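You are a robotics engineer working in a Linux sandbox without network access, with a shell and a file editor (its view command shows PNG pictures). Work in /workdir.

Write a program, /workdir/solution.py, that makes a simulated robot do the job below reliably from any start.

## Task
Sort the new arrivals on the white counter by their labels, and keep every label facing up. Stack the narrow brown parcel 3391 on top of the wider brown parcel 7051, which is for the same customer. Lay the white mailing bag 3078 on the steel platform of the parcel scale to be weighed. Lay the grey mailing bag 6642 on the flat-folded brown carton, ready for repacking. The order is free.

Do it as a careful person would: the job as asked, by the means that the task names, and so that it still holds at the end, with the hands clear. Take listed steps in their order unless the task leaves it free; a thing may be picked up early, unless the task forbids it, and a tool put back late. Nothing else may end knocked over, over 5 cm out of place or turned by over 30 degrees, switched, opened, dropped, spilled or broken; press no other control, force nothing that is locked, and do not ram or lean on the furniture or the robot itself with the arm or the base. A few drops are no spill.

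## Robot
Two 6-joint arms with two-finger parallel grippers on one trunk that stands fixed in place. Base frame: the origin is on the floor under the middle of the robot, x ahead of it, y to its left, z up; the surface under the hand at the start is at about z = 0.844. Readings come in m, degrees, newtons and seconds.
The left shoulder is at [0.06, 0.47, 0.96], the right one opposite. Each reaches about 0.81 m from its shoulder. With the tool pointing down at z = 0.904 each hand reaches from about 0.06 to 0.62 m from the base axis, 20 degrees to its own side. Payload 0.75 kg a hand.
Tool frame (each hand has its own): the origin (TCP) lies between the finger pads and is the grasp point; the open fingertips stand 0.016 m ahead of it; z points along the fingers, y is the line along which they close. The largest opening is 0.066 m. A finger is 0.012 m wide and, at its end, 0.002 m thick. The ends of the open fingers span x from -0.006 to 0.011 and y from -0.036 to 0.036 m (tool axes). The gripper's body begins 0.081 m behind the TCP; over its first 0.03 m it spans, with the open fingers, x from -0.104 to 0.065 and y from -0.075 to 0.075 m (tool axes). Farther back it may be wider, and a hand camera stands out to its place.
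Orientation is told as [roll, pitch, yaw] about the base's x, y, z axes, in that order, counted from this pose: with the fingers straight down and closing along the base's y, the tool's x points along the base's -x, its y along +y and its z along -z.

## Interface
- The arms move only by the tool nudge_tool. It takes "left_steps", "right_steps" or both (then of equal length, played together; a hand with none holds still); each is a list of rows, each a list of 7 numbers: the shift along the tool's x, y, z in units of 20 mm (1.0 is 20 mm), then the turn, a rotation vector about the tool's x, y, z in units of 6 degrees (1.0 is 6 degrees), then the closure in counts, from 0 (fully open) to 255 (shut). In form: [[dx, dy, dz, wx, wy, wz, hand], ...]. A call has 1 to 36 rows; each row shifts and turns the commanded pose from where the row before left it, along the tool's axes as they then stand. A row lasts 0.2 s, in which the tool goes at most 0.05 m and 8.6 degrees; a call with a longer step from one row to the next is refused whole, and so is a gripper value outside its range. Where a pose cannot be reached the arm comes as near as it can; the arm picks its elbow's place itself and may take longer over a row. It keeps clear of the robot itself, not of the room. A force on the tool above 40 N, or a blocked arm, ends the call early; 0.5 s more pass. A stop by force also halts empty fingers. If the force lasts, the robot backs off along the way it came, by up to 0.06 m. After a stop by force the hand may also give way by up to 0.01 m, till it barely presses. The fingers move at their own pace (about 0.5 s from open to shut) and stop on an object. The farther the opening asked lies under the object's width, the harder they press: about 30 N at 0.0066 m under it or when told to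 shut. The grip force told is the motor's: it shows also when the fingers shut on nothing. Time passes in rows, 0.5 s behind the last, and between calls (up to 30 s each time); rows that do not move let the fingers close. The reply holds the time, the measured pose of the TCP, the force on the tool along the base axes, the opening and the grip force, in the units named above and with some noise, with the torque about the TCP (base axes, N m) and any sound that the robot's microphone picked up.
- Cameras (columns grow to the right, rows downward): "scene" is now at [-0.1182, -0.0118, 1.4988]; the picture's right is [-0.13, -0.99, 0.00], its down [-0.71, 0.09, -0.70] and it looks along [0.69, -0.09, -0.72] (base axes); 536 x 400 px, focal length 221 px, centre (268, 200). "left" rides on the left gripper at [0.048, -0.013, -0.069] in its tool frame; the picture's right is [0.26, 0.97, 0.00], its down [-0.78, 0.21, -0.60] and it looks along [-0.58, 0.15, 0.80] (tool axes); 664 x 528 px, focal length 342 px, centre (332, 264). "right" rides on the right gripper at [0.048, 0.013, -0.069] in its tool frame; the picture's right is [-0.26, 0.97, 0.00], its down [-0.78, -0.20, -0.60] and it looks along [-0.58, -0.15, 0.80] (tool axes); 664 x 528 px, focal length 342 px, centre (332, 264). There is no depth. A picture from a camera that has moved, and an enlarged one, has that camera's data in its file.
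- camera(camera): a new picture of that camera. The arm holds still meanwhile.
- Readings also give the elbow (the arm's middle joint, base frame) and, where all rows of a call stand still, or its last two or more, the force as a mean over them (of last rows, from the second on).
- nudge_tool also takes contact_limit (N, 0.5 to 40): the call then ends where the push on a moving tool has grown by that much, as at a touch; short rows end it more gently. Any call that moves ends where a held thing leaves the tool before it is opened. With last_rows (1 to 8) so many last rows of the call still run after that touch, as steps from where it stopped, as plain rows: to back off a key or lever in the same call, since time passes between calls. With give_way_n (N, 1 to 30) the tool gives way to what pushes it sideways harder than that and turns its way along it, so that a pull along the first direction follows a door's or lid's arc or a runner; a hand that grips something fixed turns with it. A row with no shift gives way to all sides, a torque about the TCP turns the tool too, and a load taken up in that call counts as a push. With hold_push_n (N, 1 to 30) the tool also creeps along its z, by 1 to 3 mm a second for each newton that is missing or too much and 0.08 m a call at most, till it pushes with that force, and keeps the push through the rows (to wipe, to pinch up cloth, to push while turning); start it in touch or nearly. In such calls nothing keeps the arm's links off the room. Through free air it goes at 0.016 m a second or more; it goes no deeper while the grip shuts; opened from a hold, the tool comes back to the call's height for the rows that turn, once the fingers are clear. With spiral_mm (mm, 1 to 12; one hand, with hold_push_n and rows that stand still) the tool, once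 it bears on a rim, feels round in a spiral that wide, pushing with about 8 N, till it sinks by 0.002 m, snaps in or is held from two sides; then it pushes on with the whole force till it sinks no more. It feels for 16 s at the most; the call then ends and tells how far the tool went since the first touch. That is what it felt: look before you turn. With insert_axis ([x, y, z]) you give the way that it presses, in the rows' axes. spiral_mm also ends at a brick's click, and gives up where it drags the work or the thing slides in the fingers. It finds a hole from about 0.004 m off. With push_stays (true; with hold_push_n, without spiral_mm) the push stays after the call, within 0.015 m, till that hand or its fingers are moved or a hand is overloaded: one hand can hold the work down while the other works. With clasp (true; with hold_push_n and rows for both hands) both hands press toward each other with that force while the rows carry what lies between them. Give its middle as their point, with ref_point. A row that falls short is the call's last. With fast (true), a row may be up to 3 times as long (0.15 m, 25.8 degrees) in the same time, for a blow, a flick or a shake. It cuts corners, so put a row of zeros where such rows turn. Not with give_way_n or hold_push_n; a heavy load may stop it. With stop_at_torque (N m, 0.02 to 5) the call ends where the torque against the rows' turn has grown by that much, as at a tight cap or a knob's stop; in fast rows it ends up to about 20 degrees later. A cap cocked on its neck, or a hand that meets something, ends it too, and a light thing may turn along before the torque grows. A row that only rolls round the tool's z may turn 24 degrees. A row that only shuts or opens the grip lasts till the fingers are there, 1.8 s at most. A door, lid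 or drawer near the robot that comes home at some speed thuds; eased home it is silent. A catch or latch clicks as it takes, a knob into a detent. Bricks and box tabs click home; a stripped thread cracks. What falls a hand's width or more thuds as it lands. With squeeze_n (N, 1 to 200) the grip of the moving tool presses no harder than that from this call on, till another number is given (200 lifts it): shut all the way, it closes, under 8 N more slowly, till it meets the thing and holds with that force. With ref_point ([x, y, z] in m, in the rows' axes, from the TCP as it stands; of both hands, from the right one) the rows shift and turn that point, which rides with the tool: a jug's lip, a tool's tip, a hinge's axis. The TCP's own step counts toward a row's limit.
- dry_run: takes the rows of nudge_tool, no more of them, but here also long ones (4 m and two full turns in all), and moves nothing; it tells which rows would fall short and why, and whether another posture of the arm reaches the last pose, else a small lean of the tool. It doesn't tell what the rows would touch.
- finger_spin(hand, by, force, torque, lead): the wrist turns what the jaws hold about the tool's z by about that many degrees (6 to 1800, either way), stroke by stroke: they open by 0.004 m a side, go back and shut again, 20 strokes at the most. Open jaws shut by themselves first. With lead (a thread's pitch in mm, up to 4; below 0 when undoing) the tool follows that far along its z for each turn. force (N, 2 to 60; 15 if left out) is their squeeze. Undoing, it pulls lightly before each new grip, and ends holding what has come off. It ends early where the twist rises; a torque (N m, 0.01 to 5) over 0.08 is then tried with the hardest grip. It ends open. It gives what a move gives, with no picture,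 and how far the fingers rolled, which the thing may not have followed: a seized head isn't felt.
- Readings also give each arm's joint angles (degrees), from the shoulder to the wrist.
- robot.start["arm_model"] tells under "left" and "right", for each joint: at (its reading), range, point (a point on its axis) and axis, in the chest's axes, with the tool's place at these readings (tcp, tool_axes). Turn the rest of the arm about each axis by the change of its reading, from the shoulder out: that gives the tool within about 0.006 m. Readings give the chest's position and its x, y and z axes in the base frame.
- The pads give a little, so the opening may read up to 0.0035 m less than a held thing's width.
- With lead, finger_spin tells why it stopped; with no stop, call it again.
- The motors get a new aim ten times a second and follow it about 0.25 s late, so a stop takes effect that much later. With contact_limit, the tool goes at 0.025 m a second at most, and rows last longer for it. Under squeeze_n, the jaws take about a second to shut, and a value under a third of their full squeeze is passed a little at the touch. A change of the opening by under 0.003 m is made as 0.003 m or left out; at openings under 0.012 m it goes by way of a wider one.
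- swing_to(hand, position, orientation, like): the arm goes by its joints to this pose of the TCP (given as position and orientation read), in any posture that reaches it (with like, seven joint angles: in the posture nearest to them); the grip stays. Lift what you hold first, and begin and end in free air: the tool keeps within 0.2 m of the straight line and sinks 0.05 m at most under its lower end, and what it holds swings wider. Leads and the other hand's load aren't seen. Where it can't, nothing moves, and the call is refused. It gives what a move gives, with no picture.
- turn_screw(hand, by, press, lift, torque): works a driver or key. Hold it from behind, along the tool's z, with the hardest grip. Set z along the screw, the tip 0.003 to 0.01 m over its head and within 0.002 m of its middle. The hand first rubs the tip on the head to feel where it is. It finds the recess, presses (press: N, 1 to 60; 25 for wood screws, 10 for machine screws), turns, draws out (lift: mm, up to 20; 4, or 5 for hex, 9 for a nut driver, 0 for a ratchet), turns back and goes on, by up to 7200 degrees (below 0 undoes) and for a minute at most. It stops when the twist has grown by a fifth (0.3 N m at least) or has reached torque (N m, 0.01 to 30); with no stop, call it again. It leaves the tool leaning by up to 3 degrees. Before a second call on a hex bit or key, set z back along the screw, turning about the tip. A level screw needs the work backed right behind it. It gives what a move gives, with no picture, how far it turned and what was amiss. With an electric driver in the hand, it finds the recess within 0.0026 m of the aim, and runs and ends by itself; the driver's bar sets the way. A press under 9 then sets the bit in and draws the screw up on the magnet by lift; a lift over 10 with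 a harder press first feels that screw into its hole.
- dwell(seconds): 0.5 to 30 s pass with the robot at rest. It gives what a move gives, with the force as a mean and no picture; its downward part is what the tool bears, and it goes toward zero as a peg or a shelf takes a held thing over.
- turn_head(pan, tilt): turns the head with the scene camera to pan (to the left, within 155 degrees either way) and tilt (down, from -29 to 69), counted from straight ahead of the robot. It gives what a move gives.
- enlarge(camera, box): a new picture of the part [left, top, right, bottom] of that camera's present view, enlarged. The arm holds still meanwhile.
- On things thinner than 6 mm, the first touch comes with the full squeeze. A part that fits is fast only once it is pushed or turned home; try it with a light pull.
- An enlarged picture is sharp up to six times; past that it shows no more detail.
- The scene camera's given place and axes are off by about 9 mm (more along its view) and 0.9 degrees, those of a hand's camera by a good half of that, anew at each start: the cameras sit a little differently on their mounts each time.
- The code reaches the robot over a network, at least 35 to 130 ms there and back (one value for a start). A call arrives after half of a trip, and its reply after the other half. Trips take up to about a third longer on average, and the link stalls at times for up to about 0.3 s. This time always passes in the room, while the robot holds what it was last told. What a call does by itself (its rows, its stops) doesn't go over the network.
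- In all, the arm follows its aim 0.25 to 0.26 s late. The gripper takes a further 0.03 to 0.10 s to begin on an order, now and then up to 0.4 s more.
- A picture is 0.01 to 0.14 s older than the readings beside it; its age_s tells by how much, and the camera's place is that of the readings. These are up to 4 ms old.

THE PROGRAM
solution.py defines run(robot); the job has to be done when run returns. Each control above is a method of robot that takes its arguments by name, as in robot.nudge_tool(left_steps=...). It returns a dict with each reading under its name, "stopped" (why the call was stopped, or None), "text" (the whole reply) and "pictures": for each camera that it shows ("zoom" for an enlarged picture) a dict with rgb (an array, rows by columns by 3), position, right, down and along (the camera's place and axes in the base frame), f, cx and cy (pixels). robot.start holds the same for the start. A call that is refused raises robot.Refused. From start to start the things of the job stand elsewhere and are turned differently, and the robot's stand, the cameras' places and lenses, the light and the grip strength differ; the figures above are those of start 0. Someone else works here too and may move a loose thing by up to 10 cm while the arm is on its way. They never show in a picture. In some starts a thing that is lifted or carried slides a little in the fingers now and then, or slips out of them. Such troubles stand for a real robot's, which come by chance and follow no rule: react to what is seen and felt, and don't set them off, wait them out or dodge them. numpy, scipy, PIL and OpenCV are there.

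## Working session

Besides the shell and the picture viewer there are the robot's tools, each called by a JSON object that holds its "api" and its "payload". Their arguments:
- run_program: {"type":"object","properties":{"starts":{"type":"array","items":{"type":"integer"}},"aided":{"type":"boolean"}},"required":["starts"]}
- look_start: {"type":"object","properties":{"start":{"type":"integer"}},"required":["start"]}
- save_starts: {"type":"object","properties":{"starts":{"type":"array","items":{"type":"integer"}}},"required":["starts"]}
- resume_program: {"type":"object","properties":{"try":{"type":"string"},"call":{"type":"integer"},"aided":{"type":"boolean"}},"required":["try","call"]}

Start 0 reads:
time_s: 0.0
left_position: [0.2838, 0.0636, 1.093]
left_orientation: [0.8, 0.4, -0.1]
left_force: [-0.3, -1.1, 0.3]
left_ft_torque: [-0.02, 0.02, 0.01]
left_finger_gap: 0.066
left_gripper_force: 0.0
left_joint angles: [61.2, 24.6, 0.0, 48.9, 0.0, 107.3, 61.1]
left_elbow: [0.147, 0.3129, 1.208]
right_position: [0.3029, -0.1842, 1.1338]
right_orientation: [-0.6, 0.5, 0.0]
right_force: [0.0, -0.2, 0.2]
right_ft_torque: [0.01, 0.01, 0.03]
right_finger_gap: 0.066
right_gripper_force: 0.0
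right_joint angles: [49.7, 5.7, 0.0, 68.7, 0.0, 106.4, 49.6]
right_elbow: [0.1169, -0.402, 1.253]
chest position: [-0.0001, -0.0002, 0.96]
chest axes: [[1.0, -0.0002, 0.0], [0.0002, 1.0, 0.0], [0.0, 0.0, 1.0]]
head pan, tilt: [-7.6, 45.7]
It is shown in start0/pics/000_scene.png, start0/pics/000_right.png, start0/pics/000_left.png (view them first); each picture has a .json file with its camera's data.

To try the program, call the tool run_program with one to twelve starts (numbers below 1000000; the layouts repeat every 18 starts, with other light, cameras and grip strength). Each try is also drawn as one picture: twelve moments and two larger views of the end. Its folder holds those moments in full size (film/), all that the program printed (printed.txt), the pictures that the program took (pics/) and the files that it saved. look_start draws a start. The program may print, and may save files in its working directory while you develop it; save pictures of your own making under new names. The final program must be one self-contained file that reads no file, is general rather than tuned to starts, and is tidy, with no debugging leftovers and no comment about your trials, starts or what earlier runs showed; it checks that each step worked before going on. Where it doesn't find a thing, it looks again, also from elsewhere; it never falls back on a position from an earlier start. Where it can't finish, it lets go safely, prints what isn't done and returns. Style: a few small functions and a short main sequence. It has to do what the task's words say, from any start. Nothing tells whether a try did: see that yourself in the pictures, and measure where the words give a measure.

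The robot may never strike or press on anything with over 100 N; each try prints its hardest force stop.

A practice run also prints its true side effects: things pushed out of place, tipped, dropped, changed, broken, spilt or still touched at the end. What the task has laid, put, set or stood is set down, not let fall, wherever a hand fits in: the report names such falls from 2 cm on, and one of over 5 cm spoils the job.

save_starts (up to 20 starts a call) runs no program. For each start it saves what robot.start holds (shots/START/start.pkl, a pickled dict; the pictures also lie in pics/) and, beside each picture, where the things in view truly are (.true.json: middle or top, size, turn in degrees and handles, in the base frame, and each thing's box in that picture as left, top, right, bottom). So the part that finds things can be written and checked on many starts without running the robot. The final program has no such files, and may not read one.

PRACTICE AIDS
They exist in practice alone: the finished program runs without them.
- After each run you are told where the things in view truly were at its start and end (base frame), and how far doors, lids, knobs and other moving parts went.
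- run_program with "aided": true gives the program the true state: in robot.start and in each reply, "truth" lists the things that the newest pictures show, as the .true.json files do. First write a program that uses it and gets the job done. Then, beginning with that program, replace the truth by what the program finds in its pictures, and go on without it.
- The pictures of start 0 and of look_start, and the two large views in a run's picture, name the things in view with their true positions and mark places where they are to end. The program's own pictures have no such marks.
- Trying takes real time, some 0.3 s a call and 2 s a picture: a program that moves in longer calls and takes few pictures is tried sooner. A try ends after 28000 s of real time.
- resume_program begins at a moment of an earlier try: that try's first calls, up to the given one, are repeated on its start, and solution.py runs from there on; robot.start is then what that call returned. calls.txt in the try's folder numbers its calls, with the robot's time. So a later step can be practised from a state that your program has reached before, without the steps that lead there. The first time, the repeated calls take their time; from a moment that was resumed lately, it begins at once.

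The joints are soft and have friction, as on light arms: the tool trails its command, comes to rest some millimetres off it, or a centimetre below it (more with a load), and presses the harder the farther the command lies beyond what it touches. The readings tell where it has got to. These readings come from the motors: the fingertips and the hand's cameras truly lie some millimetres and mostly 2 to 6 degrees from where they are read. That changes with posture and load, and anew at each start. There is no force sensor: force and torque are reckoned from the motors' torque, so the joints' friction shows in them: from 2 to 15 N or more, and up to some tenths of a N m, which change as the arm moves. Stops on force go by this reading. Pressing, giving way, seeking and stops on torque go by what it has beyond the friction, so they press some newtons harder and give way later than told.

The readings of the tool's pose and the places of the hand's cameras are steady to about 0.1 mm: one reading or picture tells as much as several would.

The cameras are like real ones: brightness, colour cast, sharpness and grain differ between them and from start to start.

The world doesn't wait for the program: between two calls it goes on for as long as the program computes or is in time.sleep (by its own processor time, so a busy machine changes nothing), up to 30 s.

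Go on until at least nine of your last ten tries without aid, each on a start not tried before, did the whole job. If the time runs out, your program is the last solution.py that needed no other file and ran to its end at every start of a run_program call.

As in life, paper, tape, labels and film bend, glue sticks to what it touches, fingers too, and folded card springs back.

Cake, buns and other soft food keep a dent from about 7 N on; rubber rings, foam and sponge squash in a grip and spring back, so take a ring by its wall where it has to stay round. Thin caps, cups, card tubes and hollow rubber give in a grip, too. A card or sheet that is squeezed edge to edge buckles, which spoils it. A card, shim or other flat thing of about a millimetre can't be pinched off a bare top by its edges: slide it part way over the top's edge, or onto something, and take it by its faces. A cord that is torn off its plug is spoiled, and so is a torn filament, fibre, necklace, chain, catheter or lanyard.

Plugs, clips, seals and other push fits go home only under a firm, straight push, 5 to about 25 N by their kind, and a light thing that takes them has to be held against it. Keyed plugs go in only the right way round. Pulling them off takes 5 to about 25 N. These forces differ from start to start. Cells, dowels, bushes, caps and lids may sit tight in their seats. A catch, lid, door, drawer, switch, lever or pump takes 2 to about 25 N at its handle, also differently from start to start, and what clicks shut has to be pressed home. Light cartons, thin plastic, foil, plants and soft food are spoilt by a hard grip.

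```bash
cd /workdir; ls -laR . | head -50; cat start0/pics/*.json; nproc; python3 -c "import cv2, scipy, numpy; print(cv2.__version__, scipy.__version__, numpy.__version__)"; pip list 2>/dev/null
```

```text
.:
total 16
drwxr-xr-x  4 agent agent 4096 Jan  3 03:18 .
drwxr-xr-x 22 root  root  4096 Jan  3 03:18 ..
drwxr-xr-x  2 agent agent 4096 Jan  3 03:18 pics
drwxr-xr-x  3 agent agent 4096 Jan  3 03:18 start0

./pics:
total 8
drwxr-xr-x 2 agent agent 4096 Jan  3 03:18 .
drwxr-xr-x 4 agent agent 4096 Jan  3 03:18 ..

./start0:
total 12
drwxr-xr-x 3 agent agent 4096 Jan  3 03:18 .
drwxr-xr-x 4 agent agent 4096 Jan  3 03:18 ..
drwxr-xr-x 2 agent agent 4096 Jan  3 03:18 pics

./start0/pics:
total 1320
drwxr-xr-x 2 agent agent   4096 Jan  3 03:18 .
drwxr-xr-x 3 agent agent   4096 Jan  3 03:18 ..
-rw-r--r-- 1 agent agent    196 Jan  1  1970 000_left.json
-rw-r--r-- 1 agent agent 463373 Jan  1  1970 000_left.png
-rw-r--r-- 1 agent agent    200 Jan  1  1970 000_right.json
-rw-r--r-- 1 agent agent 513300 Jan  1  1970 000_right.png
-rw-r--r-- 1 agent agent    201 Jan  1  1970 000_scene.json
-rw-r--r-- 1 agent agent 346384 Jan  1  1970 000_scene.png
{"position": [0.2363, 0.0495, 1.1619], "right": [-0.2546, 0.967, 0.015], "down": [0.7796, 0.1961, 0.5948], "along": [0.5722, 0.1631, -0.8038], "f": 342.0, "cx": 332.0, "cy": 264.0, "age_s": 0.025}{"position": [0.256, -0.1707, 1.2023], "right": [0.2555, 0.9668, -0.0121], "down": [0.7803, -0.1989, 0.5929], "along": [0.5708, -0.1609, -0.8052], "f": 342.0, "cx": 332.0, "cy": 264.0, "age_s": 0.022}{"position": [-0.1182, -0.0118, 1.4988], "right": [-0.1322, -0.9912, 0.0], "down": [-0.7099, 0.0947, -0.6979], "along": [0.6918, -0.0923, -0.7162], "f": 221.3, "cx": 268.0, "cy": 200.0, "age_s": 0.016}2
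4.12.0 1.16.1 2.3.5
```

View /workdir/start0/pics/000_scene.png

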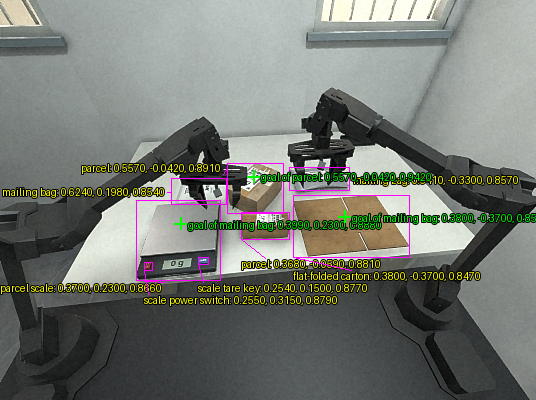

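View /workdir/start0/pics/000_left.png

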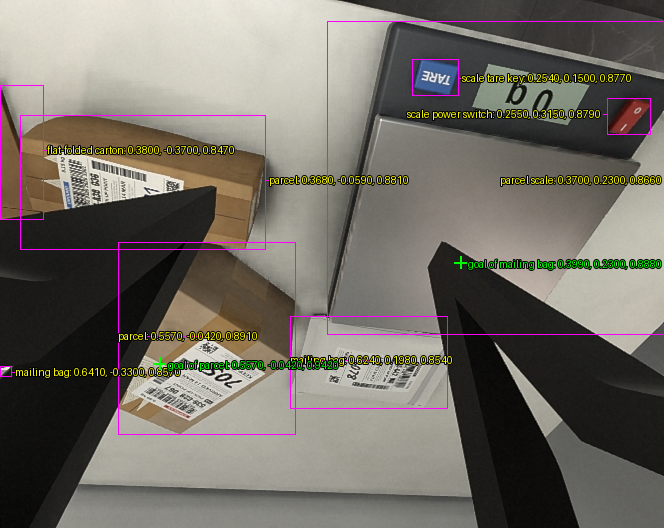

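View /workdir/start0/pics/000_right.png

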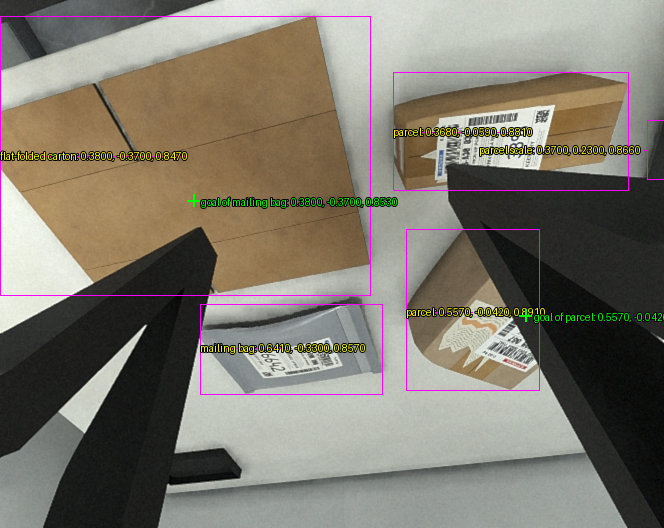

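{"api": "save_starts", "payload": {"starts": [0,1,2,3,4,5,6,7,8,9,10,11,12,13,14,15,16,17]}}

```text
shots/0: start.pkl, pics/000_scene.true.json, pics/000_right.true.json, pics/000_left.true.json
shots/1: start.pkl, pics/000_scene.true.json, pics/000_right.true.json, pics/000_left.true.json
shots/2: start.pkl, pics/000_scene.true.json, pics/000_right.true.json, pics/000_left.true.json
shots/3: start.pkl, pics/000_scene.true.json, pics/000_right.true.json, pics/000_left.true.json
shots/4: start.pkl, pics/000_scene.true.json, pics/000_right.true.json, pics/000_left.true.json
shots/5: start.pkl, pics/000_scene.true.json, pics/000_right.true.json, pics/000_left.true.json
shots/6: start.pkl, pics/000_scene.true.json, pics/000_right.true.json, pics/000_left.true.json
shots/7: start.pkl, pics/000_scene.true.json, pics/000_right.true.json, pics/000_left.true.json
shots/8: start.pkl, pics/000_scene.true.json, pics/000_right.true.json, pics/000_left.true.json
shots/9: start.pkl, pics/000_scene.true.json, pics/000_right.true.json, pics/000_left.true.json
shots/10: start.pkl, pics/000_scene.true.json, pics/000_right.true.json, pics/000_left.true.json
shots/11: start.pkl, pics/000_scene.true.json, pics/000_right.true.json, pics/000_left.true.json
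shots/12: start.pkl, pics/000_scene.true.json, pics/000_right.true.json, pics/000_left.true.json
shots/13: start.pkl, pics/000_scene.true.json, pics/000_right.true.json, pics/000_left.true.json
shots/14: start.pkl, pics/000_scene.true.json, pics/000_right.true.json, pics/000_left.true.json
shots/15: start.pkl, pics/000_scene.true.json, pics/000_right.true.json, pics/000_left.true.json
shots/16: start.pkl, pics/000_scene.true.json, pics/000_right.true.json, pics/000_left.true.json
shots/17: start.pkl, pics/000_scene.true.json, pics/000_right.true.json, pics/000_left.true.json
```

```bash
cd /workdir; ls shots/0 shots/0/pics; cat shots/0/pics/000_scene.true.json; echo; python3 -c "
import pickle
s=pickle.load(open('shots/0/start.pkl','rb'))
for k,v in s.items():
    if k=='pictures':
        for c,p in v.items(): print(c,{a:(b.shape if a=='rgb' else b) for a,b in p.items()})
    else: print(k,':',repr(v))
"
```

```text
shots/0:
pics
start.pkl

shots/0/pics:
000_left.json
000_left.png
000_left.true.json
000_right.json
000_right.png
000_right.true.json
000_scene.json
000_scene.png
000_scene.true.json
{"time_s": 0.0, "things": [{"name": "parcel", "centre": [0.368, -0.059, 0.881], "size": [0.061, 0.164, 0.074], "yaw": 175.0, "tilt": 0, "foot_top_z": [0.844, 0.919], "box": [241, 212, 289, 239]}, {"name": "parcel", "centre": [0.557, -0.042, 0.891], "size": [0.139, 0.199, 0.094], "yaw": -128.0, "tilt": 0, "foot_top_z": [0.844, 0.939], "box": [227, 163, 283, 213]}, {"name": "mailing bag", "centre": [0.624, 0.198, 0.854], "corners": [[0.71, 0.302, 0.859], [0.551, 0.312, 0.852], [0.537, 0.095, 0.852], [0.696, 0.085, 0.859]], "top_z": 0.866, "box": [171, 178, 226, 204]}, {"name": "scale platform", "top": [0.399, 0.23, 0.888], "size": [0.224, 0.216], "yaw": -90.0}, {"name": "mailing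 bag", "centre": [0.641, -0.33, 0.857], "corners": [[0.729, -0.446, 0.851], [0.722, -0.209, 0.852], [0.554, -0.214, 0.871], [0.56, -0.449, 0.865]], "top_z": 0.879, "box": [289, 167, 349, 190]}, {"name": "flat-folded carton", "centre": [0.38, -0.37, 0.847], "size": [0.36, 0.26, 0.006], "yaw": -90.0, "tilt": 0, "foot_top_z": [0.844, 0.85], "box": [293, 195, 409, 257]}, {"name": "scale tare key", "centre": [0.254, 0.15, 0.877], "moves": "slides", "axis": [0.0, 0.0, -1.0], "now": -0.0, "shut_open": [0.0, 0.002], "box": [198, 257, 208, 264]}, {"name": "parcel scale", "centre": [0.37, 0.23, 0.866], "size": [0.24, 0.29, 0.044], "yaw": -90.0, "tilt": 0, "foot_top_z": [0.844, 0.888], "box": [136, 200, 220, 280]}, {"name": "scale power switch", "centre": [0.255, 0.315, 0.879], "moves": "turns", "axis": [0.0, 1.0, 0.0], "pivot": [0.254, 0.315, 0.877], "now": 12.0, "shut_open": [-12.0, 12.0], "box": [144, 262, 152, 270]}]}
stopped : None
text : 'time_s: 0.0\nleft_position: [0.2838, 0.0636, 1.093]\nleft_orientation: [0.8, 0.4, -0.1]\nleft_force: [-0.3, -1.1, 0.3]\nleft_ft_torque: [-0.02, 0.02, 0.01]\nleft_finger_gap: 0.066\nleft_gripper_force: 0.0\nleft_joint angles: [61.2, 24.6, 0.0, 48.9, 0.0, 107.3, 61.1]\nleft_elbow: [0.147, 0.3129, 1.208]\nright_position: [0.3029, -0.1842, 1.1338]\nright_orientation: [-0.6, 0.5, 0.0]\nright_force: [0.0, -0.2, 0.2]\nright_ft_torque: [0.01, 0.01, 0.03]\nright_finger_gap: 0.066\nright_gripper_force: 0.0\nright_joint angles: [49.7, 5.7, 0.0, 68.7, 0.0, 106.4, 49.6]\nright_elbow: [0.1169, -0.402, 1.253]\nchest position: [-0.0001, -0.0002, 0.96]\nchest axes: [[1.0, -0.0002, 0.0], [0.0002, 1.0, 0.0], [0.0, 0.0, 1.0]]\nhead pan, tilt: [-7.6, 45.7]'
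time_s : 0.0
left_position : [0.2838, 0.0636, 1.093]
left_orientation : [0.8, 0.4, -0.1]
left_force : [-0.3, -1.1, 0.3]
left_ft_torque : [-0.02, 0.02, 0.01]
left_finger_gap : 0.066
left_gripper_force : 0.0
left_joint angles : [61.2, 24.6, 0.0, 48.9, 0.0, 107.3, 61.1]
left_elbow : [0.147, 0.3129, 1.208]
right_position : [0.3029, -0.1842, 1.1338]
right_orientation : [-0.6, 0.5, 0.0]
right_force : [0.0, -0.2, 0.2]
right_ft_torque : [0.01, 0.01, 0.03]
right_finger_gap : 0.066
right_gripper_force : 0.0
right_joint angles : [49.7, 5.7, 0.0, 68.7, 0.0, 106.4, 49.6]
right_elbow : [0.1169, -0.402, 1.253]
chest position : [-0.0001, -0.0002, 0.96]
chest axes : [[1.0, -0.0002, 0.0], [0.0002, 1.0, 0.0], [0.0, 0.0, 1.0]]
head pan, tilt : [-7.6, 45.7]
scene {'position': array([-0.1182, -0.0118,  1.4988]), 'right': array([-0.1322, -0.9912,  0.    ]), 'down': array([-0.7099,  0.0947, -0.6979]), 'along': array([ 0.6918, -0.0923, -0.7162]), 'f': 221.3, 'cx': 268.0, 'cy': 200.0, 'age_s': 0.016, 'rgb': (400, 536, 3)}
right {'position': array([ 0.256 , -0.1707,  1.2023]), 'right': array([ 0.2555,  0.9668, -0.0121]), 'down': array([ 0.7803, -0.1989,  0.5929]), 'along': array([ 0.5708, -0.1609, -0.8052]), 'f': 342.0, 'cx': 332.0, 'cy': 264.0, 'age_s': 0.022, 'rgb': (528, 664, 3)}
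left {'position': array([0.2363, 0.0495, 1.1619]), 'right': array([-0.2546,  0.967 ,  0.015 ]), 'down': array([0.7796, 0.1961, 0.5948]), 'along': array([ 0.5722,  0.1631, -0.8038]), 'f': 342.0, 'cx': 332.0, 'cy': 264.0, 'age_s': 0.025, 'rgb': (528, 664, 3)}
arm_model : {'left': {'at': [61.17, 24.65, 0.0, 48.91, -0.01, 107.33, 61.06], 'range': [[-175.0, 175.0], [-104.0, 70.0], [0.0, 0.0], [2.0, 178.0], [-175.0, 175.0], [-105.0, 126.0], [-175.0, 175.0]], 'point': [[0.06, 0.47, -0.048], [0.06, 0.47, 0.0], [0.06, 0.47, 0.0], [0.1464, 0.313, 0.2478], [0.2389, 0.145, 0.3045], [0.2852, 0.0609, 0.3328], [0.2844, 0.0624, 0.228]], 'axis': [[0.0, 0.0, -1.0], [0.876, 0.4823, 0.0], [0.0, 0.0, 0.0], [0.876, 0.4823, 0.0], [-0.4626, 0.8402, -0.2831], [0.876, 0.4823, 0.0002], [0.0073, -0.0136, 0.9999]], 'slides': [False, False, False, False, False, False, False], 'tcp': [0.2838, 0.0637, 0.133], 'tool_axes': [[-1.0, 0.0009, 0.0065], [0.001, 0.9999, 0.0136], [-0.0065, 0.0136, -0.9999]]}, 'right': {'at': [49.67, 5.67, 0.0, 68.7, -0.01, 106.44, 49.57], 'range': [[-175.0, 175.0], [-104.0, 70.0], [0.0, 0.0], [2.0, 178.0], [-175.0, 175.0], [-105.0, 126.0], [-175.0, 175.0]], 'point': [[0.06, -0.47, -0.0481], [0.06, -0.47, 0.0], [0.06, -0.47, 0.0], [0.1175, -0.4023, 0.2927], [0.2422, -0.2554, 0.3466], [0.3045, -0.182, 0.3735], [0.3036, -0.1832, 0.2688]], 'axis': [[0.0, 0.0, 1.0], [-0.7623, 0.6472, 0.0], [0.0, 0.0, 0.0], [-0.7623, 0.6472, 0.0], [0.6233, 0.7341, 0.2696], [-0.7622, 0.6473, -0.0002], [-0.0088, -0.0108, -0.9999]], 'slides': [False, False, False, False, False, False, False], 'tcp': [0.3028, -0.1842, 0.1738], 'tool_axes': [[-1.0, -0.0007, 0.008], [-0.0008, 0.9999, -0.0108], [-0.008, -0.0108, -0.9999]]}}
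```

```bash
cd /workdir; mkdir -p v; python3 -c "
import pickle,numpy as np,cv2
for j in range(3):
    ims=[]
    for i in range(6*j,6*j+6):
        s=pickle.load(open(f'shots/{i}/start.pkl','rb'))
        im=s['pictures']['scene']['rgb'][:,:,::-1].copy()
        im=cv2.resize(im[80:330,70:470],None,fx=2,fy=2,interpolation=cv2.INTER_CUBIC)
        cv2.putText(im,str(i),(10,30),0,1,(0,0,255),2)
        ims.append(im)
    cv2.imwrite(f'v/m{j}.png',np.vstack([np.hstack(ims[k:k+2]) for k in (0,2,4)]))
"
```

```text
(no output)
```

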